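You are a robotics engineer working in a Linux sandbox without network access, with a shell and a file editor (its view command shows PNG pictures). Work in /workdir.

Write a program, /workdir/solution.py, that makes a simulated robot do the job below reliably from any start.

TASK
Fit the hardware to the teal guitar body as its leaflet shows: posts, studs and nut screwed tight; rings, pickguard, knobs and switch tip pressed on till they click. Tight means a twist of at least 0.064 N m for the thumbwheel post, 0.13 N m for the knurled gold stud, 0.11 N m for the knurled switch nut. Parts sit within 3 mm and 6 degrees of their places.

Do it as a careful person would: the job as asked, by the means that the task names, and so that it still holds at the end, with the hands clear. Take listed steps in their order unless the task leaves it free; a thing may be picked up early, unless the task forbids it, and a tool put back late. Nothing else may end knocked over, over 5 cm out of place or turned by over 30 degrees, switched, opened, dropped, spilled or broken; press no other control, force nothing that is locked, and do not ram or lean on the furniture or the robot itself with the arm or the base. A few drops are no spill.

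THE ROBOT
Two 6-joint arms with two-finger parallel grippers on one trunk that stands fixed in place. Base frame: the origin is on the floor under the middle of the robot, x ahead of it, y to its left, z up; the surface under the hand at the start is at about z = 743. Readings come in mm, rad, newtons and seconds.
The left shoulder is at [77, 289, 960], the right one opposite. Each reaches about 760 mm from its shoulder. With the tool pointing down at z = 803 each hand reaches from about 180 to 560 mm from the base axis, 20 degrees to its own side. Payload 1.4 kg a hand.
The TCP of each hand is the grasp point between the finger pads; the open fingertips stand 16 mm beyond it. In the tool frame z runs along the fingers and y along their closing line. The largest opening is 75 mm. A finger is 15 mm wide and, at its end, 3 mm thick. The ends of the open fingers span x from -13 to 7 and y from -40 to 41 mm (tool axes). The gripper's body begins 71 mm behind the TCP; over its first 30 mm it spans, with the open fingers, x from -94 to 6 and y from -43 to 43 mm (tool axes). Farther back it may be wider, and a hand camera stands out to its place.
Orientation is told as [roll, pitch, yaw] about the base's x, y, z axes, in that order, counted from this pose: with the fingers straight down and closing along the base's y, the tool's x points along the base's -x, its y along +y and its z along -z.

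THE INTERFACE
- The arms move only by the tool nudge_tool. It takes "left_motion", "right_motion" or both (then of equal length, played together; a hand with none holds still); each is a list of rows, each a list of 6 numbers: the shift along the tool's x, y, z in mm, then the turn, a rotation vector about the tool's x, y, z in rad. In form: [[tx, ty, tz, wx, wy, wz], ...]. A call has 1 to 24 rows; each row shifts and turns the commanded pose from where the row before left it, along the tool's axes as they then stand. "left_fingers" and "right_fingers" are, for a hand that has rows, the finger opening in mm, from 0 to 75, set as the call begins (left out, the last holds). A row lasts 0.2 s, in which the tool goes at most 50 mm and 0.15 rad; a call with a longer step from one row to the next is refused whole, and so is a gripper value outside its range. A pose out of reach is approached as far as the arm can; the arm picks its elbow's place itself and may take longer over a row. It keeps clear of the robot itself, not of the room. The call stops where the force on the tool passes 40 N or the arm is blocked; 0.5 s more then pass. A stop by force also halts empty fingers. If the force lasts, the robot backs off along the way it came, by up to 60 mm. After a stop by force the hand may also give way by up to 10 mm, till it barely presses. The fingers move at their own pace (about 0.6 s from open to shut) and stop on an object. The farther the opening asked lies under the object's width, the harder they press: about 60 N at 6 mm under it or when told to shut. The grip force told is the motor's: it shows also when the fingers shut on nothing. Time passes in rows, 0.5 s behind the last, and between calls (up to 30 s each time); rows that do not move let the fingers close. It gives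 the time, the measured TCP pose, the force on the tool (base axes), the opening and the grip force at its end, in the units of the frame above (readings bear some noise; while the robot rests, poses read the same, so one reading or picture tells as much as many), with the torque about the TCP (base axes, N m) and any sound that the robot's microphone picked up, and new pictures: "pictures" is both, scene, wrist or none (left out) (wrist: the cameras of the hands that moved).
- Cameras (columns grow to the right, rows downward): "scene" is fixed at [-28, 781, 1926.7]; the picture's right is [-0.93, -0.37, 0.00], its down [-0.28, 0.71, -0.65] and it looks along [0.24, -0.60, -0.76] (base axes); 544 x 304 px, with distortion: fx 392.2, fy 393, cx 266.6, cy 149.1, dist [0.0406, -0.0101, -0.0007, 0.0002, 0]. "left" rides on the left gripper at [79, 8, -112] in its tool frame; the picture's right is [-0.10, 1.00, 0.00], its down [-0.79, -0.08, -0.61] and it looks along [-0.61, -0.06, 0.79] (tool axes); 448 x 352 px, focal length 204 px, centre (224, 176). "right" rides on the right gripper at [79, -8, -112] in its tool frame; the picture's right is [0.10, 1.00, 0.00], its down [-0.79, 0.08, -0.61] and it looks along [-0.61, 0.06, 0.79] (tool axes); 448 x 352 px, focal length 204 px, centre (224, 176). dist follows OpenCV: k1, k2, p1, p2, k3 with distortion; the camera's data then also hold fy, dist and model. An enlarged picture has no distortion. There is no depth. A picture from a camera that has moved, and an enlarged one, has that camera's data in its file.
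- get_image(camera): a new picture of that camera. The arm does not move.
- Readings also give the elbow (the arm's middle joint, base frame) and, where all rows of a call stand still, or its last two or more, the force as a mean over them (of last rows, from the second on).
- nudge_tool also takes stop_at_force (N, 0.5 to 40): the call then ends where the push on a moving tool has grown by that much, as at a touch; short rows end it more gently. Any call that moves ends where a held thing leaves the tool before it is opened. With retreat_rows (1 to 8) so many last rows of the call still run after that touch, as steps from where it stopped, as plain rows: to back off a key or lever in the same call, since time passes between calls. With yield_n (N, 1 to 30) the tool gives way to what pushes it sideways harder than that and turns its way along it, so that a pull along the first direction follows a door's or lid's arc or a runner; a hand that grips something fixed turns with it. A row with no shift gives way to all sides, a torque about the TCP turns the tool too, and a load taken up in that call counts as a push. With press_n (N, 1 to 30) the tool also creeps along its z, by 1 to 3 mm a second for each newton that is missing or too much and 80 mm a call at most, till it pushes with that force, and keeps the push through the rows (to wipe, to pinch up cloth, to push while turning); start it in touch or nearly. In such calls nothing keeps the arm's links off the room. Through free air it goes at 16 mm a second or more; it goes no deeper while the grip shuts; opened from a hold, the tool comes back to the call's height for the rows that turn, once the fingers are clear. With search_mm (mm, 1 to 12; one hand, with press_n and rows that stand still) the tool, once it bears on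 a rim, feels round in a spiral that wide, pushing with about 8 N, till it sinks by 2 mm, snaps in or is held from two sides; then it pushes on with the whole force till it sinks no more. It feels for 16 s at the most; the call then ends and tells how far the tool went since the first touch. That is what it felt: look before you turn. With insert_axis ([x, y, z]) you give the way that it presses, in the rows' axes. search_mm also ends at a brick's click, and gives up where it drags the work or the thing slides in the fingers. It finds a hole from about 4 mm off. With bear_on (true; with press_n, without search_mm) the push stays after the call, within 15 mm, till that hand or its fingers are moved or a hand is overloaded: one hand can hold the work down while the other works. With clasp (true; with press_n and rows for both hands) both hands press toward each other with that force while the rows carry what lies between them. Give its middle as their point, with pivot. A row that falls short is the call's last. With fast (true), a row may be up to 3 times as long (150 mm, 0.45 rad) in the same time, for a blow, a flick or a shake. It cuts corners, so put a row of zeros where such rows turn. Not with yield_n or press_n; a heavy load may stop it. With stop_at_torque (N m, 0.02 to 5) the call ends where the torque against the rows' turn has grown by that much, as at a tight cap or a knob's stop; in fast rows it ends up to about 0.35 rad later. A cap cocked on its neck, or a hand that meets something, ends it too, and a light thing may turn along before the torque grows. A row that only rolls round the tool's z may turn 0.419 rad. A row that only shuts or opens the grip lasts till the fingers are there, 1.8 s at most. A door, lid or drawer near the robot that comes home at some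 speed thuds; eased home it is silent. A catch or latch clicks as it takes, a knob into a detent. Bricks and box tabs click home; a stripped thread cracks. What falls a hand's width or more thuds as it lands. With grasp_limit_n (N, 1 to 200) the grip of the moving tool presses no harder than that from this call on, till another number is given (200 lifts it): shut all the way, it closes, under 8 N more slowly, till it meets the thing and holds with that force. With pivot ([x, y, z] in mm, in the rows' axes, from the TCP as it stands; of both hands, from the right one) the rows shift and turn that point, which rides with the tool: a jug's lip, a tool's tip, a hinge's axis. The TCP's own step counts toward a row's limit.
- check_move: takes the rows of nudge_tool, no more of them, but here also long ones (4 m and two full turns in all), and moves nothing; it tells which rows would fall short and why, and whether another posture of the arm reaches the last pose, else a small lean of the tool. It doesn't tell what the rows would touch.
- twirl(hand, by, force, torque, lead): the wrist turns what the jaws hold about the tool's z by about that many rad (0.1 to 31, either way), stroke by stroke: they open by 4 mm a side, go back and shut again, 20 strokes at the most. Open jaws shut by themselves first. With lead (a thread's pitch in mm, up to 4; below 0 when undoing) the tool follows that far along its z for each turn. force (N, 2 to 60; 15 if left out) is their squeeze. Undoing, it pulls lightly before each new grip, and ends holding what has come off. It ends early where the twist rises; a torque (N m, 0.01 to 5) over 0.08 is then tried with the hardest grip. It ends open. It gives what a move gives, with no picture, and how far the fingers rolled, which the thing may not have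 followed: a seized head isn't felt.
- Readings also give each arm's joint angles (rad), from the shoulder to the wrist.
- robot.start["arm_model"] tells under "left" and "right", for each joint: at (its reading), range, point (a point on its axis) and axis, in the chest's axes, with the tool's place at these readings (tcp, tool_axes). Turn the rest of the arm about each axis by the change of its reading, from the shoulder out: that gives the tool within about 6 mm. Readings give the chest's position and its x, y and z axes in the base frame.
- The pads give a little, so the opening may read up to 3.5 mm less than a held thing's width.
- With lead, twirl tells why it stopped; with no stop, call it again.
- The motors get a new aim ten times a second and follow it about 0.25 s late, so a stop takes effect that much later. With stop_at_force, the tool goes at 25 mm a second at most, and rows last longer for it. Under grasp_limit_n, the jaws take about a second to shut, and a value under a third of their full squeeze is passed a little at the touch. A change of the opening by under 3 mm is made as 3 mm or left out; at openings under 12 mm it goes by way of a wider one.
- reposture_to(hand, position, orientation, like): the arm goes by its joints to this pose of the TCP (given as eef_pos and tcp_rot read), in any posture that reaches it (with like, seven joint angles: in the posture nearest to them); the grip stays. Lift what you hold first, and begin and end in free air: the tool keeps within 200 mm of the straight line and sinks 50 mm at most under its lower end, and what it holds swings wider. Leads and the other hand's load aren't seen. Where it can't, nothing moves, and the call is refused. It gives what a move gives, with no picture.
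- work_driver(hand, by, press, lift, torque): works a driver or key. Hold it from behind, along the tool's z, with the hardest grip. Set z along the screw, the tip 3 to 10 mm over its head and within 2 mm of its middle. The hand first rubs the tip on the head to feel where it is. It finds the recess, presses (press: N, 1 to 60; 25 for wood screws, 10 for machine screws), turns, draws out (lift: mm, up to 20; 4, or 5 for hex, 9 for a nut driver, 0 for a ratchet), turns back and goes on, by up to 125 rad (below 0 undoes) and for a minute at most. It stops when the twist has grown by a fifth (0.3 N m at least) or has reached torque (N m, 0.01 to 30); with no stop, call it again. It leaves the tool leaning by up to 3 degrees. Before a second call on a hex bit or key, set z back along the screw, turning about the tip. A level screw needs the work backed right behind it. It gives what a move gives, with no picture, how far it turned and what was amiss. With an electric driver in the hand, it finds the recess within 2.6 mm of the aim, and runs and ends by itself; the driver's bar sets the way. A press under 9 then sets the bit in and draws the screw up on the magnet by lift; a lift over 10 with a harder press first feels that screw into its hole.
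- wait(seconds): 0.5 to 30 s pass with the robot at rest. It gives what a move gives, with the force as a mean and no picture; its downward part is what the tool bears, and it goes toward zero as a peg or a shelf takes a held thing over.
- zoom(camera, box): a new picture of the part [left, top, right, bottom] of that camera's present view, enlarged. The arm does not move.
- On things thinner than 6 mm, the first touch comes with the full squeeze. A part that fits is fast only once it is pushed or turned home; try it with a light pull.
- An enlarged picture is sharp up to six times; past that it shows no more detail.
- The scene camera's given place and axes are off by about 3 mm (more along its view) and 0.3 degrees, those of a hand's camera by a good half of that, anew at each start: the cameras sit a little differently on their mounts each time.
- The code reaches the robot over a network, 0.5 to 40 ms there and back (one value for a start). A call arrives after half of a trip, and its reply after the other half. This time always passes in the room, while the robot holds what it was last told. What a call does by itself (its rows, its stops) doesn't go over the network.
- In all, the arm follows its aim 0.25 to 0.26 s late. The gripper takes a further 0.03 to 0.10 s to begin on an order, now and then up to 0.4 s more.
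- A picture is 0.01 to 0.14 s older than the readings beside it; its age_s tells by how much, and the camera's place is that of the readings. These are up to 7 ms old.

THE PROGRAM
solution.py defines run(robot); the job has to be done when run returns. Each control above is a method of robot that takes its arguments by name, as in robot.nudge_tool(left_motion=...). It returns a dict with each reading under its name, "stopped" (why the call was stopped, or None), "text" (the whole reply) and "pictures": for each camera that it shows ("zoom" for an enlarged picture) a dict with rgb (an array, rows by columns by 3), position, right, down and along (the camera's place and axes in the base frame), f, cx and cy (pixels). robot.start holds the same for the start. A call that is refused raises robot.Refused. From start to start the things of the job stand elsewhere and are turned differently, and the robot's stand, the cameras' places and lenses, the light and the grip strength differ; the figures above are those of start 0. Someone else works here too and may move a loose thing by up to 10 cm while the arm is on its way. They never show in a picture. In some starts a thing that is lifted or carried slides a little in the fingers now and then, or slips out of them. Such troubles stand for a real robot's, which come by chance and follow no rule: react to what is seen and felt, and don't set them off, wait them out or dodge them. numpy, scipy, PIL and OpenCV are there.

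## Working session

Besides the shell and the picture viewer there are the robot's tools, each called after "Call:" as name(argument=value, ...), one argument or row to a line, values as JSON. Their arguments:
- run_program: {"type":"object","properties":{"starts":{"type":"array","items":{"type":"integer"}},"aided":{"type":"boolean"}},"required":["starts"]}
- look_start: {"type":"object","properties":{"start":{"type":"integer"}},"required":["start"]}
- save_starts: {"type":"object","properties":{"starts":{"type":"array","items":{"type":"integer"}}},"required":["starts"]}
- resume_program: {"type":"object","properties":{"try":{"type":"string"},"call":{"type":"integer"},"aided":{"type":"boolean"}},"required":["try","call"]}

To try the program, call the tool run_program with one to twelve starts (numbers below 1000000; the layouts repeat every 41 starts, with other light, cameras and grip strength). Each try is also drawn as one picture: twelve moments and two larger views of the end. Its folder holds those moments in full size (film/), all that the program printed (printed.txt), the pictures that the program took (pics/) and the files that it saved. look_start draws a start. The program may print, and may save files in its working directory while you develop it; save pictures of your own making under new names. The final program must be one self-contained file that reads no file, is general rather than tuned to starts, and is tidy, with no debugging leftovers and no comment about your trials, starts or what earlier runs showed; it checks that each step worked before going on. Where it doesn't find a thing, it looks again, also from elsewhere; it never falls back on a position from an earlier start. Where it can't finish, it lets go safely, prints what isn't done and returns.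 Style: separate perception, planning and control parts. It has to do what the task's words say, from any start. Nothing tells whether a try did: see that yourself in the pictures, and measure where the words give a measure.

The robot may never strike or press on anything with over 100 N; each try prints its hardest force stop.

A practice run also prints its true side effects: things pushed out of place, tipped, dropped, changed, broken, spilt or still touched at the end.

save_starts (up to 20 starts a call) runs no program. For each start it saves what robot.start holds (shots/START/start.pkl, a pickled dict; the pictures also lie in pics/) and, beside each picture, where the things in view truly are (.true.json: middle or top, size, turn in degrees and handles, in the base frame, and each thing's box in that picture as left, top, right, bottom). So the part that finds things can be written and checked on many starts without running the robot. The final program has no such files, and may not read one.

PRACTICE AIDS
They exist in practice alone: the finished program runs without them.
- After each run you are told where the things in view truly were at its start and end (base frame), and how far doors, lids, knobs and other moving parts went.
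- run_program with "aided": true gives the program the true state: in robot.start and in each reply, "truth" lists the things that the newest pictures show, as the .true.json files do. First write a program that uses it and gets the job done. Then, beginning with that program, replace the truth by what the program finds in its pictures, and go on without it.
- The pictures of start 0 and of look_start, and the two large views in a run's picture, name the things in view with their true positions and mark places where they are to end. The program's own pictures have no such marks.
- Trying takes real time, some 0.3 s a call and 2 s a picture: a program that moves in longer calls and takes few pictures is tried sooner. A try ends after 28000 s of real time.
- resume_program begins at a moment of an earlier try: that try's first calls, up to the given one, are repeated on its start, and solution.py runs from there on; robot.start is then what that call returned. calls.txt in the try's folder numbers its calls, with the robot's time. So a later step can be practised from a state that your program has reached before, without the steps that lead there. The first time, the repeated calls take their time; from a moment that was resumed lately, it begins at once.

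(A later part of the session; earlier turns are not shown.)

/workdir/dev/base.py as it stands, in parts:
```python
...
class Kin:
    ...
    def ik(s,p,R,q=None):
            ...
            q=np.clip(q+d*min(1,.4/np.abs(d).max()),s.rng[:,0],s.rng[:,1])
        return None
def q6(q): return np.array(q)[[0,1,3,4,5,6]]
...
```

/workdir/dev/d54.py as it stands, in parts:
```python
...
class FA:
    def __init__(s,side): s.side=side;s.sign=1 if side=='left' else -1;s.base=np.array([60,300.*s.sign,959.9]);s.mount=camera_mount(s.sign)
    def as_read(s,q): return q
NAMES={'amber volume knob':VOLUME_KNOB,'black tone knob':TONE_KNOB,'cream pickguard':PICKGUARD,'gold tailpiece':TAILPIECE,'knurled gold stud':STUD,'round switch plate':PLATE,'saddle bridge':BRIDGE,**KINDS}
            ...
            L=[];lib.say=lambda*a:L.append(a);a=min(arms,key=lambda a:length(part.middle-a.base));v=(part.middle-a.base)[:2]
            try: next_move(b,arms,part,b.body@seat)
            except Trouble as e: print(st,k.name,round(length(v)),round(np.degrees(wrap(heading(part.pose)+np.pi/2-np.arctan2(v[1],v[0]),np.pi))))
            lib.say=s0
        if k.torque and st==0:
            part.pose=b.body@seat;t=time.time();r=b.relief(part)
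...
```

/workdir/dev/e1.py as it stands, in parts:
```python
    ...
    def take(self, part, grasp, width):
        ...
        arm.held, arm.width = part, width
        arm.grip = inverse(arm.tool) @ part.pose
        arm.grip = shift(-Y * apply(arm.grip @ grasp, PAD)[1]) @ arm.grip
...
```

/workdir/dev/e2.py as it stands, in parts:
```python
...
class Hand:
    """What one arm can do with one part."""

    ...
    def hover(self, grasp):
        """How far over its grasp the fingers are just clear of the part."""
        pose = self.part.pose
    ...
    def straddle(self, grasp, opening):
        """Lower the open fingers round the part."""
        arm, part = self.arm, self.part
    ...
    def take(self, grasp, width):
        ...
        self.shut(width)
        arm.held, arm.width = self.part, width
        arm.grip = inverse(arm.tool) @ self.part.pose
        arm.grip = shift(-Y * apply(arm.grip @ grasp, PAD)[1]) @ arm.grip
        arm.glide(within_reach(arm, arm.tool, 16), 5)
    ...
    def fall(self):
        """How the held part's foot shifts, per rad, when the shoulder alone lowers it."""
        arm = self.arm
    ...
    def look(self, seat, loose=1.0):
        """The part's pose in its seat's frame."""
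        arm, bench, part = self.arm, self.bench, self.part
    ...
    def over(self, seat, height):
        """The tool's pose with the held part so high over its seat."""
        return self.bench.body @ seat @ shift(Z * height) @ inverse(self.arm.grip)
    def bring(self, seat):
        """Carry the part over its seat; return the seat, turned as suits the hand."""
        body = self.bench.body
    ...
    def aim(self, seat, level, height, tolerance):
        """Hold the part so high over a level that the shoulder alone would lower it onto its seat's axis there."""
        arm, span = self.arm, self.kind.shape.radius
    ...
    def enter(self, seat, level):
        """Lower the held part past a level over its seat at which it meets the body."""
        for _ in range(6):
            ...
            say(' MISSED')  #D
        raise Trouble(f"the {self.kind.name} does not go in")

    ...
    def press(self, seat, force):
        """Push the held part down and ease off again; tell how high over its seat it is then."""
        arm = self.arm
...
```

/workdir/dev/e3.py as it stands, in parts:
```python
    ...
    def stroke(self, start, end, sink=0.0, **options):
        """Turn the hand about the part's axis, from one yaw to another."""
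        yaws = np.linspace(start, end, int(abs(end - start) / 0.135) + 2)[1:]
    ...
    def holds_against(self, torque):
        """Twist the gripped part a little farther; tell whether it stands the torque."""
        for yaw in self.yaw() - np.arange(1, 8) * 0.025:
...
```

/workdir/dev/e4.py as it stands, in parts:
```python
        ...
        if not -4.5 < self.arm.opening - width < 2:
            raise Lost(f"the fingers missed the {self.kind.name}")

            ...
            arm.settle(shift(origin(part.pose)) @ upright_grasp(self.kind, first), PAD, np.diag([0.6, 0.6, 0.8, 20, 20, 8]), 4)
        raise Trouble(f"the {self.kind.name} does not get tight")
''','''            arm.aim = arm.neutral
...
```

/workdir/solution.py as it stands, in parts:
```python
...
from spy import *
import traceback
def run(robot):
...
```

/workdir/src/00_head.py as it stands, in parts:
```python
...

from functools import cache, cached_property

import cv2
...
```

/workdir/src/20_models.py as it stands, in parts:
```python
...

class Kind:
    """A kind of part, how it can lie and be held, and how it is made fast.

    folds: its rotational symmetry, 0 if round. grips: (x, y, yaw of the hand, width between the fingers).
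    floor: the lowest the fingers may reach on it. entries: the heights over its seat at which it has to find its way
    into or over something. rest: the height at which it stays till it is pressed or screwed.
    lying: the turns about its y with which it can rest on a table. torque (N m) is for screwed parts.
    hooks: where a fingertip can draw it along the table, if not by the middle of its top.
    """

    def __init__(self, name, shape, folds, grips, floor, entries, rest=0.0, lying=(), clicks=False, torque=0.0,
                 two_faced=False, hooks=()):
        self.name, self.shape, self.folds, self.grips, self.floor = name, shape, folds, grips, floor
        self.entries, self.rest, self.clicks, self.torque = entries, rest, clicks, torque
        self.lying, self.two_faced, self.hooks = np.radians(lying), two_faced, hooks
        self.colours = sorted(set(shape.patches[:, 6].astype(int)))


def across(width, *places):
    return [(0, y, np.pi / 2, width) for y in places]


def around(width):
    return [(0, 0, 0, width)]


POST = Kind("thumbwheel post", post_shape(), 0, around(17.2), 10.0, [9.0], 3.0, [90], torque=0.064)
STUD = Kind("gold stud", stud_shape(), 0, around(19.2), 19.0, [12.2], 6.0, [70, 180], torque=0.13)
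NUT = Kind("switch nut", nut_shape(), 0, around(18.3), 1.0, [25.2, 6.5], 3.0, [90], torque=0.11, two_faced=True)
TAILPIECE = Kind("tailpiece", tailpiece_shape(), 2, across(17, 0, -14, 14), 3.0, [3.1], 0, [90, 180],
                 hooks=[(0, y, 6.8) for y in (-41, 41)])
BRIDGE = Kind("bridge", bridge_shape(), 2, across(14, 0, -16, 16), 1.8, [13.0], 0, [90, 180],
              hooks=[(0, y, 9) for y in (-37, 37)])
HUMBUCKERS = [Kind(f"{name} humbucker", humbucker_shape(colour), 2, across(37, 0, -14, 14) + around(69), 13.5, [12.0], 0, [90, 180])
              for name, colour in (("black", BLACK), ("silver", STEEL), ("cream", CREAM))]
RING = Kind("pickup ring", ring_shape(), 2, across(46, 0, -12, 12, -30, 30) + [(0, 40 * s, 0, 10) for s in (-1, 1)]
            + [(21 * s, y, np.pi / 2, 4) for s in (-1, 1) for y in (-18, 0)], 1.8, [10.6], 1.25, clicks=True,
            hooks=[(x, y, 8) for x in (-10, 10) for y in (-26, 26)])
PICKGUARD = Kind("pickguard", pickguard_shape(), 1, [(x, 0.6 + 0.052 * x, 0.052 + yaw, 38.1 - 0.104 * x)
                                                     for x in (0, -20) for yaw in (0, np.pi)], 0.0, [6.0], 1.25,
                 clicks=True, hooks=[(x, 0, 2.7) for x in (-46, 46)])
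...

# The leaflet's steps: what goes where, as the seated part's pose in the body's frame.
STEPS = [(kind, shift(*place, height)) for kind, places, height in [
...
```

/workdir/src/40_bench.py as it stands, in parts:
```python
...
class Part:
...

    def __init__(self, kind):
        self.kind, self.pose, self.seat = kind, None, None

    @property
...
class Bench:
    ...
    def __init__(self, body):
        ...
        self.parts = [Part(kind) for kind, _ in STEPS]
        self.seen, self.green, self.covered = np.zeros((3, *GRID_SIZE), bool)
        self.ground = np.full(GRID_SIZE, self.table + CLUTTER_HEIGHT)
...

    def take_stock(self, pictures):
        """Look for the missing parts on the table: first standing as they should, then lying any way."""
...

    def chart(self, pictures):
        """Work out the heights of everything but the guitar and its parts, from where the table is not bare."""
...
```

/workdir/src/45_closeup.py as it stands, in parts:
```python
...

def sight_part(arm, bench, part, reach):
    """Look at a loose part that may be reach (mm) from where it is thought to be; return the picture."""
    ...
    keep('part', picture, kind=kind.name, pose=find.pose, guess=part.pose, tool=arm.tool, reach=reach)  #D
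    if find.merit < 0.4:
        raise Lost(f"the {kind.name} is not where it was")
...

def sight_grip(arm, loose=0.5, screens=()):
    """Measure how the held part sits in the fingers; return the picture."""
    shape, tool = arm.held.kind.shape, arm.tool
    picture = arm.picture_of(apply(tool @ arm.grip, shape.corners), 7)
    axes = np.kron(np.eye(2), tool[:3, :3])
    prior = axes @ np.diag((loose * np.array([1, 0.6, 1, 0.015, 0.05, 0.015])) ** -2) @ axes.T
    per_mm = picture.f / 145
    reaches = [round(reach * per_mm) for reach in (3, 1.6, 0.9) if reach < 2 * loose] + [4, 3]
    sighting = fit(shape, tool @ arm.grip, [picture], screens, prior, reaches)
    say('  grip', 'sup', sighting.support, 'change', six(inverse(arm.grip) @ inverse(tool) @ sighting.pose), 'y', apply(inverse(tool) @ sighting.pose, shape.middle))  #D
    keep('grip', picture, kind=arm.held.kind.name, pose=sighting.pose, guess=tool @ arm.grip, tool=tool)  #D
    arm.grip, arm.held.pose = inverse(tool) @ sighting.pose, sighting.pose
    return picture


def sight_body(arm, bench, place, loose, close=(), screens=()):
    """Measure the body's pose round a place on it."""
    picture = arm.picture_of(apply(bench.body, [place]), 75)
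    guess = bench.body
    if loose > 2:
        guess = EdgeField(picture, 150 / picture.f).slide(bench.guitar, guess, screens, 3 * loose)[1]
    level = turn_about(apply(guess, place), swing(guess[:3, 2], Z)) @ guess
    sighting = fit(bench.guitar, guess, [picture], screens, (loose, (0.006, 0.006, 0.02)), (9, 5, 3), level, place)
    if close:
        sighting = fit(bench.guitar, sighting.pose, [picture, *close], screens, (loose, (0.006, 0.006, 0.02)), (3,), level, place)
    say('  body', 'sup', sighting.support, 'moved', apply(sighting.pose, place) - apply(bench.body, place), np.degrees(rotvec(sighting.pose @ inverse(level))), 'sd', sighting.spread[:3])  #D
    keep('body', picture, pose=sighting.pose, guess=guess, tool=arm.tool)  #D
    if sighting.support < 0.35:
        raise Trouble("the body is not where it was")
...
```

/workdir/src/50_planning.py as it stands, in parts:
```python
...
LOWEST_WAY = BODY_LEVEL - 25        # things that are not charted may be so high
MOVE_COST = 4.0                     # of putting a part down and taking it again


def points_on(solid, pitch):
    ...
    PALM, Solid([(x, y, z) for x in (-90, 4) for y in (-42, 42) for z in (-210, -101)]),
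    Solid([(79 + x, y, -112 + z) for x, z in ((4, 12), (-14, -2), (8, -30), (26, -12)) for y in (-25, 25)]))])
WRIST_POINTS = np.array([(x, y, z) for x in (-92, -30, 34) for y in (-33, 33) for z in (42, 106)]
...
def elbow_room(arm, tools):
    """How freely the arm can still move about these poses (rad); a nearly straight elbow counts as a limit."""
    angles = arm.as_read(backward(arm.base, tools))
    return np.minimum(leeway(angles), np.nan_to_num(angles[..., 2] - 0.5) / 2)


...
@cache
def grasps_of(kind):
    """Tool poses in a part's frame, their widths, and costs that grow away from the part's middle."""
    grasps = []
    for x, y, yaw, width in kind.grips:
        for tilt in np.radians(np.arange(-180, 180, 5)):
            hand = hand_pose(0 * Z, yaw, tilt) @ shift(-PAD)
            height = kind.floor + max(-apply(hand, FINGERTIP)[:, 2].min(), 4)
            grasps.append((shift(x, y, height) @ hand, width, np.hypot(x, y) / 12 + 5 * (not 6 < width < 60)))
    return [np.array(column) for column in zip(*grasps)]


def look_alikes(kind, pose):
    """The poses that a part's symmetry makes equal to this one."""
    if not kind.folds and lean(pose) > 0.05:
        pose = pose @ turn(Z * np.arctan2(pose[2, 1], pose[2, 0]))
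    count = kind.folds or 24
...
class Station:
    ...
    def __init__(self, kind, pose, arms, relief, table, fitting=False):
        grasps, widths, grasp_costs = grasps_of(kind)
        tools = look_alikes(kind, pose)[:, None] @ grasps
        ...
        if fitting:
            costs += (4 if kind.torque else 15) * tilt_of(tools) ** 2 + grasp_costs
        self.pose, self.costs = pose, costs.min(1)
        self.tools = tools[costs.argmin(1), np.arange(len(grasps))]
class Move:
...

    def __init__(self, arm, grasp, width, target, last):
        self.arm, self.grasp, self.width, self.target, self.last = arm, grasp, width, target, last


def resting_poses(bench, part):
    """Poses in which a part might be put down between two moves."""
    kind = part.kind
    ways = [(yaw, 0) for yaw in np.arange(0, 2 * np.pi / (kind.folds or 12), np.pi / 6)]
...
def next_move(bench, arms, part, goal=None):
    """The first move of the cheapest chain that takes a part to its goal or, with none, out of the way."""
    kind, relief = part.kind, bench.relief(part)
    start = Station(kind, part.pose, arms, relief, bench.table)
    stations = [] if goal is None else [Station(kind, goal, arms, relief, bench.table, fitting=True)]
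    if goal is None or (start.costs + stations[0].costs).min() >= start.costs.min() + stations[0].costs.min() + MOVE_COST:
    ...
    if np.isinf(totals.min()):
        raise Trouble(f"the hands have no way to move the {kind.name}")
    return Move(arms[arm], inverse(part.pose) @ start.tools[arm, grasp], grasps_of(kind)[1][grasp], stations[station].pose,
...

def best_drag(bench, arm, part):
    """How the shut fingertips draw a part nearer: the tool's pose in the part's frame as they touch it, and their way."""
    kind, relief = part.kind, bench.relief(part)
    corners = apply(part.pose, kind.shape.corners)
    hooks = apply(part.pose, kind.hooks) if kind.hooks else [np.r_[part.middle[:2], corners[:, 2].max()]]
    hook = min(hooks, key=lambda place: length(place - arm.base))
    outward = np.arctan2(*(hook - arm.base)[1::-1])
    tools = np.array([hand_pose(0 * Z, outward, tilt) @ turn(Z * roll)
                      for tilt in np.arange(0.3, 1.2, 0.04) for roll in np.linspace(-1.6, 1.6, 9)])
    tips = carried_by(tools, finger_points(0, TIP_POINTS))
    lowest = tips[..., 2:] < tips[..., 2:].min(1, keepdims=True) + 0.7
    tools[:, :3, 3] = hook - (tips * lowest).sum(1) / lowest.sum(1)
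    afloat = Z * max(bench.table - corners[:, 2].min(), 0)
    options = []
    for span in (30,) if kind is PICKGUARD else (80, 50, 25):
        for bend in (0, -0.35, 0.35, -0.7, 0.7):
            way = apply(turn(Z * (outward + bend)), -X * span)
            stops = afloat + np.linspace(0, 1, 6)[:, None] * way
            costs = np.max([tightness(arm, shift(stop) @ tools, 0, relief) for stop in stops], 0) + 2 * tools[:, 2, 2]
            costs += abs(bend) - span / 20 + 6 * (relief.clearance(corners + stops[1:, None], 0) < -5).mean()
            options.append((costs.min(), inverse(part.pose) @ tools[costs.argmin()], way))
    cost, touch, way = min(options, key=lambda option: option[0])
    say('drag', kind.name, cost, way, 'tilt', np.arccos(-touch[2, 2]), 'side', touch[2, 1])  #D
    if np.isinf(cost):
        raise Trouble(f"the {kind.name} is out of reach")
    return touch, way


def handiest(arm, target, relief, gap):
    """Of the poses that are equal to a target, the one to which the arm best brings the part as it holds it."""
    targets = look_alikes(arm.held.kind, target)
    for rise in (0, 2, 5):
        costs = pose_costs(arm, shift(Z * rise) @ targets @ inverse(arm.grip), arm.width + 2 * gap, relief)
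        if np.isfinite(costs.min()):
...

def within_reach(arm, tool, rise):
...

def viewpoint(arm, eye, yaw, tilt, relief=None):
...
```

```bash
cd /workdir/dev; cat > e.py <<'EOF'
from ed import sub
sub('20',
("class Kind:","# The leaflet's steps"),'''class Kind:
    """A kind of part, how it can lie and be held, and how it is made fast.

    folds: its rotational symmetry, 0 if round. grips: (x, y, yaw of the hand, width between the fingers);
    pinches: makeshift grips, only for moving it about. floor: the lowest the fingers may reach on it.
    entries: the heights over its seat at which it has to find its way into or over something.
    rest: the height at which it stays till it is pressed or screwed. torque (N m) is for screwed parts.
    lying: the turns about its y with which it can rest on a table. hooks: the places by which it is drawn along.
    """

    def __init__(self, name, shape, folds, grips, floor, entries, rest=0.0, clicks=False, torque=0.0,
                 pinches=(), lying=(), hooks=((0, 0),)):
        self.name, self.shape, self.folds, self.grips, self.floor = name, shape, folds, grips, floor
        self.entries, self.rest, self.clicks, self.torque = entries, rest, clicks, torque
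        self.pinches = list(pinches) or [(-0.16 * grips[0][3], *grips[0][1:])] * (not folds)
        self.lying, self.hooks = np.radians(lying), np.c_[hooks, np.full(len(hooks), shape.middle[2])]
        self.colours = sorted(set(shape.patches[:, 6].astype(int)))


def across(width, *places, askew=(0,)):
    return [(0, y, np.pi / 2 + yaw, width) for y in places for yaw in askew]


def around(width):
    return [(0, 0, 0, width)]


def guard_grips(*askew):
    return [(x, 0.6 + 0.052 * x, 0.052 + way + yaw, 38.9 - 0.104 * x + 16 * abs(yaw))
            for x in (0, -20) for way in (0, np.pi) for yaw in askew]


POST = Kind("thumbwheel post", post_shape(), 0, around(17.2), 10.0, [9.0], 3.0, torque=0.064, lying=[90])
STUD = Kind("gold stud", stud_shape(), 0, around(19.2), 19.0, [12.2], 6.0, torque=0.13, lying=[70, 180])
NUT = Kind("switch nut", nut_shape(), 0, around(18.3), 1.0, [25.2, 6.5], 3.0, torque=0.11, lying=[90])
TAILPIECE = Kind("tailpiece", tailpiece_shape(), 2, across(17.2, 0, -14, 14), 1.5, [3.1], lying=[90, 180],
                 pinches=across(22, -41, 41, askew=(-0.7, -0.35, 0, 0.35, 0.7)), hooks=[(0, -22), (0, 22)])
BRIDGE = Kind("bridge", bridge_shape(), 2, across(14.1, 0, -16, 16), 1.8, [13.0], lying=[90, 180],
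              pinches=across(18, -34, 34, askew=(-0.4, 0, 0.4)), hooks=[(0, -18), (0, 18)])
HUMBUCKERS = [Kind(f"{name} humbucker", humbucker_shape(colour), 2, across(37, 0, -14, 14) + around(69), 13.5, [12.0],
                   lying=[90, 180]) for name, colour in (("black", BLACK), ("silver", STEEL), ("cream", CREAM))]
RING = Kind("pickup ring", ring_shape(), 2, across(46.1, 0, -12, 12), 1.8, [10.6], 1.25, clicks=True,
            pinches=across(46.1, -30, 30) + [(0, 40 * side, 0, 10) for side in (-1, 1)]
            + [(21 * side, y, np.pi / 2, 4) for side in (-1, 1) for y in (-18, 0)], hooks=[(0, -18), (0, 18)])
PICKGUARD = Kind("pickguard", pickguard_shape(), 1, guard_grips(0), 0.0, [6.0], 1.25, clicks=True,
                 pinches=guard_grips(-0.35, 0.35), hooks=[(-30, 0), (30, 0)])
TONE_KNOB, VOLUME_KNOB = (Kind(f"{name} knob", knob_shape(colour), 0, around(25), 3.0, [11.0], 1.25, clicks=True,
                               lying=[90, 180]) for name, colour in (("black", BLACK), ("amber", AMBER)))
PLATE = Kind("switch plate", plate_shape(), 0, around(34), 0.0, [28.2, 9.5])
TIP = Kind("switch tip", tip_shape(), 0, around(10.5), 4.0, [12.0], 1.25, clicks=True, lying=[90])

''')
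sub('50',
"((4, 12), (-14, -2), (8, -30), (26, -12))","((5, 11), (-13, -3), (3, -23.4), (21, -9.4))",
'''    angles = arm.as_read(backward(arm.base, tools))
    return np.minimum(leeway(angles), np.nan_to_num(angles[..., 2] - 0.5) / 2)
''','''    angles = backward(arm.base, tools)
    return np.minimum(leeway(arm.as_read(angles)), np.nan_to_num(angles[..., 2] - 0.38) / 2.5)
''',
("@cache","def look_alikes"),'''@cache
def grasps_of(kind):
    """Tool poses in a part's frame, their widths, costs that grow away from its middle, and which are pinches."""
    grasps = []
    for k, (x, y, yaw, width) in enumerate(kind.grips + kind.pinches):
        pinch = k >= len(kind.grips)
        for tilt in np.radians(np.arange(-180, 180, 5 if kind.folds else 4.5)):
            hand = hand_pose(0 * Z, yaw, tilt) @ shift(-PAD)
            height = kind.floor + max(-apply(hand, FINGERTIP)[:, 2].min(), 4)
            cost = np.hypot(x, y) / 12 + 5 * (not 6 < width < 60) + 3 * pinch
            grasps.append((shift(x, y, height) @ hand, width, cost, pinch))
    return [np.array(column) for column in zip(*grasps)]


''',
"grasps, widths, grasp_costs = grasps_of(kind)","grasps, widths, grasp_costs, pinches = grasps_of(kind)",
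"tilt_of(tools) ** 2 + grasp_costs\n","tilt_of(tools) ** 2 + np.where(pinches, np.inf, grasp_costs)\n",
'''    def __init__(self, arm, grasp, width, target, last):
        self.arm, self.grasp, self.width, self.target, self.last = arm, grasp, width, target, last
''','''    def __init__(self, arm, grasp, width, target, last):
        self.arm, self.grasp, self.width, self.target, self.last = arm, grasp, width, target, last

    def like(self, other):
        difference = inverse(self.grasp) @ other.grasp
        return self.arm is other.arm and length(rotvec(difference)) < 0.35 and length(origin(difference)) < 25
''',
'''    """The first move of the cheapest chain that takes a part to its goal or, with none, out of the way."""''',
'''    """The first move of the cheapest chain, if there is any, that takes a part to its goal or else out of the way."""''',
'''        raise Trouble(f"the hands have no way to move the {kind.name}")''','''        return None''',
'''    stations = [] if goal is None''','''    if np.isinf(start.costs.min()):
        return None
    stations = [] if goal is None''',
("def best_drag","def handiest"),'''def best_drag(bench, arm, part):
    """How the shut fingertips draw a part nearer from behind: the tool's first pose in the part's frame, and its way."""
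    kind, relief, surroundings = part.kind, bench.relief(), bench.relief(part)
    corners = apply(part.pose, kind.shape.corners)
    foot, top = corners[:, 2].min(), corners[:, 2].max()
    hook = min(apply(part.pose, kind.hooks), key=lambda place: length(place - arm.base))
    outward = np.arctan2(*(hook - arm.base)[1::-1])
    hands = np.array([hand_pose(0 * Z, outward, tilt) @ turn(Z * roll)
                      for tilt in np.arange(0.3, 1.15, 0.06) for roll in np.linspace(-1.6, 1.6, 5)])
    tips = carried_by(hands, FINGERTIP)
    hands[:, :3, 3] = np.r_[hook[:2], max(top - 6, foot + 0.5)] - np.c_[tips.mean(1)[:, :2], tips[..., 2].min(1)]
    afloat = Z * max(bench.table - foot, 0)
    options = []
    for bend in (0, -0.35, 0.35, -0.7, 0.7):
        inward = apply(turn(Z * (outward + bend)), -X)
        behind = np.arange(0, 42, 3)
        tools = np.array([shift(-inward * gap) @ hands for gap in behind])
        costs = tightness(arm, shift(afloat) @ tools, 0, Relief(relief.widened(0), kind.shape.placed(shift(afloat) @ part.pose)))
        costs += 2 * hands[:, 2, 2] + behind[:, None] / 20 + 2 * abs(bend)
        worst = np.zeros_like(costs)
        for span in (25,) if kind is PICKGUARD else (20, 40, 60):
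            worst = np.maximum(worst, tightness(arm, shift(afloat + inward * span) @ tools, 0, surroundings))
            costs += 2 * (surroundings.clearance(corners + afloat + inward * span, 0) < -5) - 1
            gap, hand = np.unravel_index((costs + worst).argmin(), costs.shape)
            options.append(((costs + worst).min(), inverse(part.pose) @ tools[gap, hand], inward * (span + 6)))
    cost, start, way = min(options, key=lambda option: option[0])
    say('drag', kind.name, cost, way, 'tilt', np.arccos(-start[2, 2]), 'side', start[2, 1], apply(start, FINGERTIP).mean(0))  #D
    if np.isinf(cost):
        raise Trouble(f"the hands have no way to move the {kind.name}")
    return start, way


''',
"for way in range(0, 60, 3)])","for way in range(60)])")
sub('60',
('''    def pressing(''',None),'''    def push(self, pose, point, force):
        """Aim so far beyond a pose that the joints' springs press a point of the tool down with a force (N)."""
        angles = backward(self.base, pose)
        give = -force * jacobian_at(self.base, angles, apply(pose, point))[2] / STIFFNESS
        aim = self.as_read(angles) + give + np.clip(give, *self.lead_at(angles))
        self.play(np.vstack([np.linspace(self.aim, aim, 7)[1:], aim, aim]))
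''')
sub('45',
("def sight_grip","def sight_body"),'''def sight_grip(arm, loose=0.5, screens=()):
    """Measure how the held part sits in the fingers, where it may have slid or turned; return the picture."""
    kind, tool = arm.held.kind, arm.tool
    if arm.opening < 0.6 * arm.width - 1.6:
        raise Lost(f"the {kind.name} has slipped out of the fingers")
    picture = arm.picture_of(apply(tool @ arm.grip, kind.shape.corners), 7)
    axes = np.kron(np.eye(2), tool[:3, :3])
    prior = axes @ np.diag((loose * np.array([1, 0.6, 1, 0.015, 0.05, 0.015])) ** -2) @ axes.T
    per_mm = picture.f / 145
    reaches = [round(reach * per_mm) for reach in (3, 1.6, 0.9) if reach < 2 * loose] + [4, 3]
    sighting = fit(kind.shape, tool @ arm.grip, [picture], screens, prior, reaches)
    if sighting.support < 0.75:
        turns = [Y * angle for angle in np.arange(-4, 5) * 0.12] + [Z * angle for angle in (-0.36, -0.24, -0.12, 0.12, 0.24, 0.36)]
        guesses = [tool @ turn_about(PAD, vector) @ arm.grip for vector in turns]
        slid = locate(kind, guesses, picture, Palette(picture), 9, prior * (loose / 4) ** 2, screens, 3)
        slid = fit(kind.shape, slid.pose, [picture], screens, prior, reaches)
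        say('  slid?', sighting.support, slid.support)  #D
        if slid.support > sighting.support + 0.08:
            sighting = slid
    say('  grip', 'sup', sighting.support, 'change', six(inverse(arm.grip) @ inverse(tool) @ sighting.pose), 'y', apply(inverse(tool) @ sighting.pose, kind.shape.middle))  #D
    keep('grip', picture, kind=kind.name, pose=sighting.pose, guess=tool @ arm.grip, tool=tool)  #D
    if sighting.support < 0.25:
        raise Trouble(f"it is not clear how the {kind.name} sits in the fingers")
    arm.grip, arm.held.pose = inverse(tool) @ sighting.pose, sighting.pose
    return picture


''',
"if find.merit < 0.4:","if find.merit < (0.5 if far else 0.4):")
sub('40',
("    def take_stock","    def chart"),'''    def take_stock(self, pictures, least=0.5, on_body=False):
        """Look for the missing parts: first standing as they should, then lying any way."""
        top = footprint(self.on_body(body_rim()))
        areas = [(self.table, ~top & (GRID[..., 0] > 150) & (GRID[..., 0] < 830))] + [(self.body[2, 3], top)] * on_body
        finds = []
        for toppled, enough in ((False, 0.72), (True, least)):
            kinds = list(dict.fromkeys(part.kind for part in self.missing))
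            if not kinds:
                return
            for picture, (level, area) in product(pictures, areas):
                finds += search(kinds, picture, level, lambda points, area=area: area[cells(points)], self.solids(), toppled)
            assign(self.missing, [find for find in finds if self.is_news(find)], enough)

    def is_news(self, find):
        """Whether a find is more than a part that is known, or something that has been mistaken for one before."""
        known = [part for part in self.parts if part.pose is not None] + [p for p in self.mistaken if p.kind is find.kind]
        return not any(overlap(find, part) for part in known)

''',
"        self.seen, self.green","        self.mistaken = []\n        self.seen, self.green",
'''        self.kind, self.pose, self.seat = kind, None, None
''','''        self.kind, self.pose, self.seat = kind, pose, None
''',"    def __init__(self, kind):\n        self.kind, self.pose","    def __init__(self, kind, pose=None):\n        self.kind, self.pose")
sub('00',"from functools import cache, cached_property\n","from contextlib import suppress\nfrom functools import cache, cached_property\nfrom itertools import product\n")
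sub('70',
("    def look_over",None),'''    def overview(self, relief=None):
        """Pictures of the table on both sides of the body."""
        robot, bench = self.robot, self.robot.bench
        x, y = bench.body[:2, 3]
        pictures = []
        for arm, *eye, yaw, tilt in [(robot.left, x, y + 230, 1.5, 0.1), (robot.left, x - 20, y + 420, 0, 0.25),
                                     (robot.left, x, y + 600, -1.5, 0.1), (robot.left, 200, y + 420, 0, 0),
                                     (robot.right, x, y - 130, -1.5, 0.1), (robot.right, x - 20, y - 300, 0, 0.25),
                                     (robot.right, 200, y - 300, 0, 0)]:
            robot.travel(arm, viewpoint(arm, np.r_[eye, bench.table + 350], yaw, tilt, relief), 75)
            pictures.append(arm.panorama())
            keep('survey', pictures[-1], G=bench.body, side=arm.side)  #D
        return pictures

    def look_over(self):
        pictures = self.overview()
        self.robot.bench.take_stock(pictures)
        self.robot.bench.chart(pictures)

    def face(self, place, distance, roll=0.0):
        """Bring the nearer camera to where it has a place well in view; return its arm."""
        arm = self.robot.nearest(place)
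        outward = np.arctan2(*(place - arm.base)[1::-1])
        leaning = np.array([turn_about(place, apply(turn(Z * outward), -Y * tilt)) for tilt in np.arange(0, 0.8, 0.05)])
        hand = hand_pose(place, outward + roll) @ shift(distance * VIEWING_LINE - origin(arm.mount))
        self.robot.travel(arm, first_free(arm, leaning @ hand, self.robot.bench.relief()), 75)
        return arm

    def look_at_body(self):
        bench = self.robot.bench
        picture = self.face(apply(bench.body, -30 * X), 330).picture()
        sighting = match_body(bench.body, picture, 40)
        if sighting.support < 0.45:
            sighting = find_body(picture)
        say('body again', sighting.support, six(inverse(bench.body) @ sighting.pose))  #D
        if sighting.support > 0.45:
            bench.move_body(upright(sighting.pose))

    def look_for(self, part):
        """Find a part again: first round the place where it was, from several sides, then all over the bench."""
        bench, pictures = self.robot.bench, []
        place, part.pose = None if part.pose is None else np.r_[part.middle[:2], bench.table], None
        for distance, roll, least in () if place is None else ((330, 0, 0.7), (400, 1.3, 0.65), (400, -1.3, 0.6)):
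            with suppress(Trouble):
                pictures.append(self.face(place, distance, roll).panorama())
                keep('again', pictures[-1], G=bench.body)  #D
                bench.take_stock(pictures, least, on_body=True)
            if part.pose is not None:
                return
        bench.take_stock(pictures + self.overview(bench.relief()), on_body=True)
        if part.pose is None:
            raise Trouble(f"a {part.kind.name} is nowhere to be seen")
''',
"distance * np.array([0.3, 0, -0.954]))","distance * VIEWING_LINE)",
"class Robot:","VIEWING_LINE = np.array([0.3, 0, -0.954])    # in the tool's axes: to the camera from what it sees best\n\n\nclass Robot:",
"    def travel(",'''    def nearest(self, place):
        return min(self.arms, key=lambda arm: length(place - arm.base))

    def travel(''')
sub('50',
("def viewpoint","def finger_room"),'''def first_free(arm, tools, relief):
    """The first of some tool poses that the arm can take with ease, well over the bench."""
    good = (elbow_room(arm, tools) > 0.08) & (tools[:, 2, 3] > BODY_LEVEL + 65) & (tools[:, 0, 3] > 230)
    if relief is not None:
        good &= relief.clearance(np.concatenate([carried_by(tools, finger_points(75)), bulk_points(arm, tools)], 1), 24) > 20
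    if not good.any():
        raise Trouble(f"the {arm.side} arm cannot look from there")
    return tools[good.argmax()]


def viewpoint(arm, eye, yaw, tilt, relief=None):
    """The tool pose nearest to a wished place of its camera that the arm can take."""
    changes = sorted(np.random.default_rng(0).normal(size=(600, 5)) * np.linspace(0, 4, 600)[:, None], key=length)
    tools = np.array([hand_pose(eye + 40 * c[:3], yaw + 0.2 * c[3], tilt + 0.08 * c[4]) for c in changes])
    return first_free(arm, tools @ shift(-origin(arm.mount)), relief)


def facing(arm, place, distance, roll, relief):
    """A tool pose from which the camera has a place well in view, from as straight above as can be."""
    changes = sorted(np.random.default_rng(0).normal(size=(900, 5)) * np.linspace(0, 4, 900)[:, None], key=length)
    outward = np.arctan2(*(place - arm.base)[1::-1])
    tools = np.array([shift(place + np.r_[8 * c[:2], 0]) @ turn(np.r_[0.15 * c[2:4], 0])
                      @ hand_pose(0 * Z, outward + roll + 0.15 * c[4]) for c in changes])
    return first_free(arm, tools @ shift(distance * VIEWING_LINE - origin(arm.mount)), relief)


''',
"MOVE_COST = 4.0                     # of putting a part down and taking it again\n","MOVE_COST = 4.0                     # of putting a part down and taking it again\nVIEWING_LINE = np.array([0.3, 0, -0.954])    # in the tool's axes: to the camera, from what it sees best\n")
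sub('70',"VIEWING_LINE = np.array([0.3, 0, -0.954])    # in the tool's axes: to the camera from what it sees best\n\n\n","",
('''        outward = np.arctan2(*(place''','''        return arm

    def look_at'''),'''        self.robot.travel(arm, facing(arm, place, distance, roll, self.robot.bench.relief()), 75)
''')
EOF
python e.py; cat > ../src/80_skills.py <<'EOF'
# =====================================================================================================
# CONTROL 3: taking, placing, pressing and screwing
# =====================================================================================================

WRIST_DRAG = 0.16     # N m that the wrist's friction may add to the torque that it tells
PRESSES = (16, 23, 29, 33)
GROPING = [(0, 0), (0, 0), (0.7, 0), (-0.7, 0), (0, 0), (0, 0.6), (0, -0.6), (1.4, 0), (-1.4, 0)]


class Hand:
    """What one arm can do with one part."""

    def __init__(self, robot, arm, part):
        self.robot, self.arm, self.bench, self.part, self.kind = robot, arm, robot.bench, part, part.kind

    # ---- taking and letting go

    def hover(self, grasp):
        """How far over its grasp the fingers are just clear of the part."""
        pose = self.part.pose
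        return apply(pose, self.kind.shape.corners)[:, 2].max() - apply(pose @ grasp, FINGERTIP)[:, 2].min() + 6

    def above(self, grasp, height):
        return within_reach(self.arm, self.part.pose @ grasp, height)

    def rise(self, height, speed=8, **options):
        self.arm.glide(within_reach(self.arm, self.arm.tool, height), speed, **options)

    def approach(self, grasp):
        self.robot.travel(self.arm, self.above(grasp, self.hover(grasp) + 30), 75)
        sight_part(self.arm, self.bench, self.part, 18)

    def straddle(self, grasp, opening):
        """Lower the open fingers round the part."""
        arm = self.arm
        for height, tolerances in ((self.hover(grasp), (2, 2, 4)), (0, (1.3, 1.3, 0.8))):
            weights = np.diag(1 / np.r_[tolerances, 0.04, 0.04, 0.03 if self.kind.folds else 0.1])
            arm.glide(self.above(grasp, height + 1), 7, opening=opening if height else None)
            for _ in range(3):
                arm.settle(self.above(grasp, height), PAD, weights, 5)
                sight_part(arm, self.bench, self.part, 5)
                say(' take', height, arm.miss(self.above(grasp, height), PAD)[:3], arm.force)  #D
                if length(weights @ arm.miss(self.above(grasp, height), PAD)) < 1.4:
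                    break

    def check_grip(self, width):
        say(' closed', self.arm.opening, width, self.arm.force)  #D
        if not 0.6 * width - 1.6 < self.arm.opening < width + 4:
            raise Lost(f"the fingers missed the {self.kind.name}")

    def take(self, grasp, width):
        arm = self.arm
        self.straddle(grasp, width + 2 * PICK_GAP)
        arm.play([arm.aim], 0)
        self.check_grip(width)
        arm.held, arm.width = self.part, width
        arm.grip = inverse(arm.tool) @ self.part.pose
        arm.grip = shift(-Y * apply(arm.grip @ grasp, PAD)[1]) @ arm.grip
        self.rise(16, 5)
        sight_grip(arm, 1.0)

    def let_go(self):
        arm = self.arm
        self.part.pose, arm.held = arm.tool @ arm.grip, None
        gap = finger_room(shift(Z) @ arm.tool, arm.width, self.bench.beside(self.part))
        arm.relax()
        self.rise(35, opening=arm.width + 2 * max(gap, RELEASE_GAP), fingers_first=True)

    def fall(self):
        """How the held part's foot shifts, per rad, when the shoulder alone lowers it."""
        arm = self.arm
        return jacobian_at(arm.base, arm.angles, origin(arm.tool @ arm.grip))[:3] @ SHOULDER

    def lower(self, depth):
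        self.arm.step(SHOULDER * depth / -self.fall()[2], False, 4)

    def put_down(self, target):
        arm = self.arm
        target = handiest(arm, target, self.bench.relief(self.part), PICK_GAP)
        self.robot.travel(arm, within_reach(arm, target @ inverse(arm.grip), 20))
        sight_grip(arm, 1.0)
        arm.glide(within_reach(arm, target @ inverse(arm.grip), 7), 6)
        self.lower(17)
        say(' down', six(inverse(target) @ arm.tool @ arm.grip), (arm.aim - arm.links) * 1e3, arm.lead_at(arm.motors)[1] * 1e3)  #D
        self.let_go()
        sight_part(arm, self.bench, self.part, 10)

    def draw_nearer(self):
        """Slide a part that cannot be gripped where it lies along the table, with the shut fingertips behind it."""
        arm, part = self.arm, self.part
        self.approach(best_drag(self.bench, arm, part)[0])
        start, way = best_drag(self.bench, arm, part)
        self.robot.travel(arm, self.above(start, self.hover(start) + 8))
        sight_part(arm, self.bench, part, 8)
        arm.glide(self.above(start, 0), 5, opening=0, fingers_first=True)
        low = self.above(start, -4)
        arm.follow(np.vstack([arm.line(arm.tool, low, 3), arm.line(low, shift(way) @ low, 5)]), free=False)
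        keep('drag', arm.picture_of(apply(part.pose, self.kind.shape.corners), 40), kind=self.kind.name, pose=shift(way * .7) @ part.pose)  #D
        part.pose = shift(0.7 * way) @ part.pose
        self.rise(40)

    # ---- fitting; a seat is the fitted part's pose in the body's frame

    def look(self, seat, loose=1.0):
        """The part's pose in its seat's frame."""
        arm, bench, part = self.arm, self.bench, self.part
        if arm.held is None:
            picture = sight_part(arm, bench, part, 5 * loose)
        else:
            picture = sight_grip(arm, min(loose / 2, 1), bench.around(part, origin(arm.tool)))
        sight_body(arm, bench, origin(seat), loose, [picture], part.solids)
        say(' at', six(inverse(bench.body @ seat) @ part.pose), 'F', arm.force, 'open', arm.opening)  #D
        return inverse(bench.body @ seat) @ part.pose

    def over(self, seat, height):
        """The tool's pose with the held part so high over its seat."""
        return self.bench.body @ seat @ shift(Z * height) @ inverse(self.arm.grip)

    def bring(self, seat):
        """Carry the part over its seat; return the seat, turned as suits the hand."""
        body = self.bench.body
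        seat = inverse(body) @ handiest(self.arm, body @ seat, self.bench.relief(self.part), RELEASE_GAP)
        self.robot.travel(self.arm, within_reach(self.arm, self.over(seat, self.kind.entries[0]), 12))
        self.look(seat, 4)
        return seat

    def aim(self, seat, level, offset, height=2.6):
        """Hold the part so high over a level that the shoulder alone would lower it onto its seat's axis there."""
        arm, kind = self.arm, self.kind
        tolerance = 0.35 if kind in HUMBUCKERS else 1.5 if level > 20 else 0.5
        drift = self.fall() / -self.fall()[2]
        weights = np.diag([1 / tolerance, 1 / tolerance, 1.4 / height, 40, 40, 0.8 * kind.shape.radius / tolerance if kind.folds else 4])
        weights[:2, 2] = drift[:2] / tolerance
        for _ in range(3):
            pose = shift(offset - drift * height) @ self.over(seat, level)
            if length(weights @ arm.miss(pose, origin(arm.grip))) < 1.25:
                break
            arm.settle(pose, origin(arm.grip), weights, 6)
            if self.look(seat)[2, 3] < level - 1.8:
                break

    def enter(self, seat, level):
        """Lower the held part past a level over its seat at which it meets the body."""
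        arm = self.arm
        for offset in GROPING:
            arm.glide(self.over(seat, level + 3.5), 5)
            self.look(seat)
            self.aim(seat, level, apply(turn(Z * heading(arm.tool)), [*offset, 0]))
            self.lower(arm.tool[2, 3] - self.over(seat, level - 6)[2, 3])
            if self.look(seat)[2, 3] < level - 1.8:
                return
            say(' MISSED')  #D
        raise Trouble(f"the {self.kind.name} does not go in")

    def press(self, seat, force):
        """Push the held part down and ease off again; tell how high over its seat it is then."""
        arm = self.arm
        height = (inverse(self.bench.body @ seat) @ arm.tool @ arm.grip)[2, 3]
        with suppress(Stopped):
            arm.push(self.over(seat, height), origin(arm.grip), force)
        say(' pressed', force, arm.force, arm.sounds, six(inverse(self.bench.body @ seat) @ arm.tool @ arm.grip))  #D
        arm.relax(4)
        return self.look(seat)[2, 3]

    def insert(self, seat):
        """Lead the held part down to where it rests in its seat; one that clicks is pressed home."""
        arm, kind = self.arm, self.kind
        arm.sounds.clear()
        for level in kind.entries:
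            self.enter(seat, level)
        arm.glide(self.over(seat, kind.rest), 4, free=False)
        self.look(seat)
        if not any(self.press(seat, force) < kind.rest + 2.5 for force in (4, 7, 10)) and not arm.clicked:
            raise Trouble(f"the {kind.name} sticks on its way down")
        for force in PRESSES:
            if kind.clicks and not arm.clicked:
                self.press(seat, force)
        if kind.clicks and not arm.clicked:
            raise Trouble(f"the {kind.name} does not click")

    # ---- screwing

    def yaw(self):
        straight = np.arctan2(*(self.part.middle - self.arm.base)[1::-1])
        return straight + wrap(heading(self.arm.tool @ DOWN) - straight)

    def turning_pose(self, sweep, yaw, sink=0.0):
        return shift(origin(self.part.pose) - Z * sink) @ turning_grasp(self.kind, yaw, sweep.tilt)

    def stroke(self, sweep, start, end, sink=0.0, pace=0.14, **options):
        """Turn the hand about the part's axis, from one yaw to another."""
        yaws = np.linspace(start, end, int(abs(end - start) / pace) + 2)[1:]
        path = backward(self.arm.base, np.array([self.turning_pose(sweep, yaw, sink) for yaw in yaws]))
        if np.isnan(path).any():
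            raise Trouble(f"the {self.kind.name} is out of the {self.arm.side} arm's reach")
        self.arm.follow(path, **options)

    def holds_against(self, sweep, torque):
        """Twist the gripped part a little farther; tell whether it stands the torque."""
        for yaw in self.yaw() - np.arange(1, 8) * 0.025:
            self.stroke(sweep, yaw, yaw, rest=0, free=False)
            say('  twist', (self.arm.aim - self.arm.motors)[5] * 1e3, self.yaw(), self.arm.moment, self.arm.force)  #D
            if self.arm.moment[2] > torque:
                return True
        return False

    def screw(self, seat, sweep):
        """Turn the part, which stands loose in its thread, stroke by stroke till a fresh grip cannot turn it."""
        arm, part, width = self.arm, self.part, self.kind.grips[0][3]
        torque = self.kind.torque + WRIST_DRAG
        self.approach(inverse(part.pose) @ self.turning_pose(sweep, sweep.first))
        self.look(seat, 4)
        sweep = best_sweep([arm], [sweep.tilt], self.bench, part)
        self.straddle(inverse(part.pose) @ self.turning_pose(sweep, sweep.first), width + 2 * sweep.gap)
        turned, seen = 0.0, 0.0
        while turned < 70:
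            try:
                self.stroke(sweep, sweep.first, sweep.last, 1.0, opening=0, fingers_first=True, rest=0, free=False,
                            stop_at_torque=torque)
            except Stopped:
                say('  stopped', turned, self.yaw(), sweep.first, sweep.last)  #D
                self.check_grip(width)
                if sweep.first - self.yaw() < 0.35 and self.holds_against(sweep, torque):
                    arm.width, arm.grip = width, inverse(arm.tool) @ part.pose
                    return self.let_go()
            self.check_grip(width)
            turned += max(sweep.first - self.yaw(), 0.5)
            say(' stroke', turned, sweep.first, sweep.last, sweep.gap, arm.moment, arm.force, arm.opening)  #D
            self.stroke(sweep, self.yaw(), sweep.first, pace=0.3, opening=width + 2 * sweep.gap, fingers_first=True, fast=True)
            if turned > seen + 2.5:
                seen = turned
                self.look(seat)
                sweep = best_sweep([arm], [sweep.tilt], self.bench, part)
                if abs(sweep.first - self.yaw()) > 0.1:
                    self.stroke(sweep, self.yaw(), sweep.first, -2.0, 0.3, fast=True)
            arm.settle(self.turning_pose(sweep, sweep.first), PAD, np.diag([0.6, 0.6, 0.8, 20, 20, 8]), 4)
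        raise Trouble(f"the {self.kind.name} does not get tight")
EOF
cat > ../src/90_job.py <<'EOF'
# =====================================================================================================
# THE JOB: the leaflet's steps, each checked and, if need be, tried again
# =====================================================================================================

ATTEMPTS = 8


def lies_on(upper, lower):
    """Whether a loose part rests on another."""
    if upper is lower or upper.pose is None or upper.seat is not None or upper.middle[2] < lower.middle[2] - 2:
        return False
    outlines = [cv2.convexHull(np.float32(apply(part.pose, part.kind.shape.corners)[:, :2])) for part in (upper, lower)]
    return cv2.intersectConvexConvex(*outlines)[0] > 25 and (lean(upper.pose) > lean(lower.pose) + 0.1
                                                             or upper.middle[2] > lower.middle[2] + 2)


class Fitter:
    def __init__(self, robot):
        self.robot = Robot(robot)
        self.surveyor = Surveyor(self.robot)
        self.done = 0

    @property
    def bench(self):
        return self.robot.bench

    def work(self):
        self.surveyor.calibrate()
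        self.surveyor.look_over()
        for kind, seat in STEPS:
            self.do_step(kind, seat)
            self.done += 1

    def do_step(self, kind, seat):
        failures = {part: 0 for part in self.bench.parts if part.kind is kind and part.seat is None}
        for _ in range(ATTEMPTS):
            part = min(failures, key=lambda each: self.reluctance(each, seat) + 1000 * (failures[each] // 3))
            try:
                return self.fit_part(part, seat)
            except Trouble as trouble:
                print(f"Trying again: {trouble}.")
                say('TROUBLE', trouble, [(f.name, f.lineno) for f in __import__('traceback').extract_tb(trouble.__traceback__)][1:])  #D
                failures[part] += 1
                self.recover(part)
        raise Trouble(f"a {kind.name} could not be fitted")

    def reluctance(self, part, seat):
        """Of parts that are alike, the one that is in the seat already comes first, then one that lies free and near."""
        if part.pose is None:
            return 900
        distance = length(part.middle - origin(self.bench.body @ seat))
        return -np.inf if distance < 25 else distance + 400 * any(lies_on(other, part) for other in self.bench.parts)

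    def in_seat(self, part, seat, height):
        """Whether a part is on its seat's axis, upright, and not higher over it than it should be."""
        offset = inverse(self.bench.body @ seat) @ part.pose
        askew = abs(wrap(heading(offset), 2 * np.pi / part.kind.folds)) if part.kind.folds else 0
        return length(offset[:2, 3]) < 2.5 and -3 < offset[2, 3] < height + 2.5 and lean(offset) < 0.1 and askew < 0.09

    def fit_part(self, part, seat):
        kind, bench = part.kind, self.bench
        if part.pose is None:
            self.surveyor.look_for(part)
        if length(part.middle - origin(bench.body @ seat)) < 25:
            Hand(self.robot, self.surveyor.face(part.middle, 230), part).look(seat, 4)
        if not part.fast and (kind.clicks or not self.in_seat(part, seat, kind.rest)):
            hand = self.fetch(part, seat)
            turned = hand.bring(seat)
            try:
                hand.insert(turned)
            finally:
                part.fast = kind.clicks and hand.arm.clicked
            hand.let_go()
            hand.look(turned, 2)
        if kind.torque and self.in_seat(part, seat, kind.rest + 2 * part.fast):
            sweep = best_sweep(self.robot.arms, (0, 0.1, 0.2, 0.3, 0.45), bench, part)
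            hand, part.fast = Hand(self.robot, sweep.arm, part), True
            say('sweep', sweep.arm.side, sweep.tilt, sweep.first - sweep.last)  #D
            hand.screw(seat, sweep)
            hand.look(seat, 2)
        if not self.in_seat(part, seat, 0):
            raise Trouble(f"the {kind.name} is not seated")
        bench.record_fitted(part, seat)

    def fetch(self, part, seat):
        """Get a part into a hand that can fit it or, with no seat given, only out of the way."""
        for other in self.bench.parts:
            if seat is not None and lies_on(other, part):
                self.fetch(other, None)
        for _ in range(7):
            move = self.approach(part, seat)
            if move is None:
                Hand(self.robot, self.robot.nearest(part.middle), part).draw_nearer()
                self.surveyor.look_for(part)
                continue
            hand = Hand(self.robot, move.arm, part)
            hand.take(move.grasp, move.width)
            if not move.last:
                hand.put_down(move.target)
            if move.last or seat is None:
                return hand
        raise Trouble(f"the {part.kind.name} does not get to its place")

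    def approach(self, part, seat):
        """Plan a part's next move and go there, till what is seen from close by bears the plan out."""
        self.in_hand, before = part, None
        for _ in range(3):
            move = next_move(self.bench, self.robot.arms, part, None if seat is None else self.bench.body @ seat)
            if move is None or (before is not None and move.like(before)):
                break
            Hand(self.robot, move.arm, part).approach(move.grasp)
            before = move
        return move

    def free_hands(self):
        """Put down or let go of whatever is held, and lift the hands clear."""
        for arm in self.robot.arms:
            hand = arm.held and Hand(self.robot, arm, arm.held)
            if hand and not hand.part.fast and not arm.empty:
                with suppress(Trouble):
                    arm.relax(3)
                    hand.rise(35, 5)
                    hand.put_down(spare_place(self.bench, arm))
            with suppress(Trouble):
                if arm.held:
                    hand.let_go()
                elif arm.tool[2, 3] < BODY_LEVEL + 60:
                    arm.relax(3, opening=arm.opening + 8)
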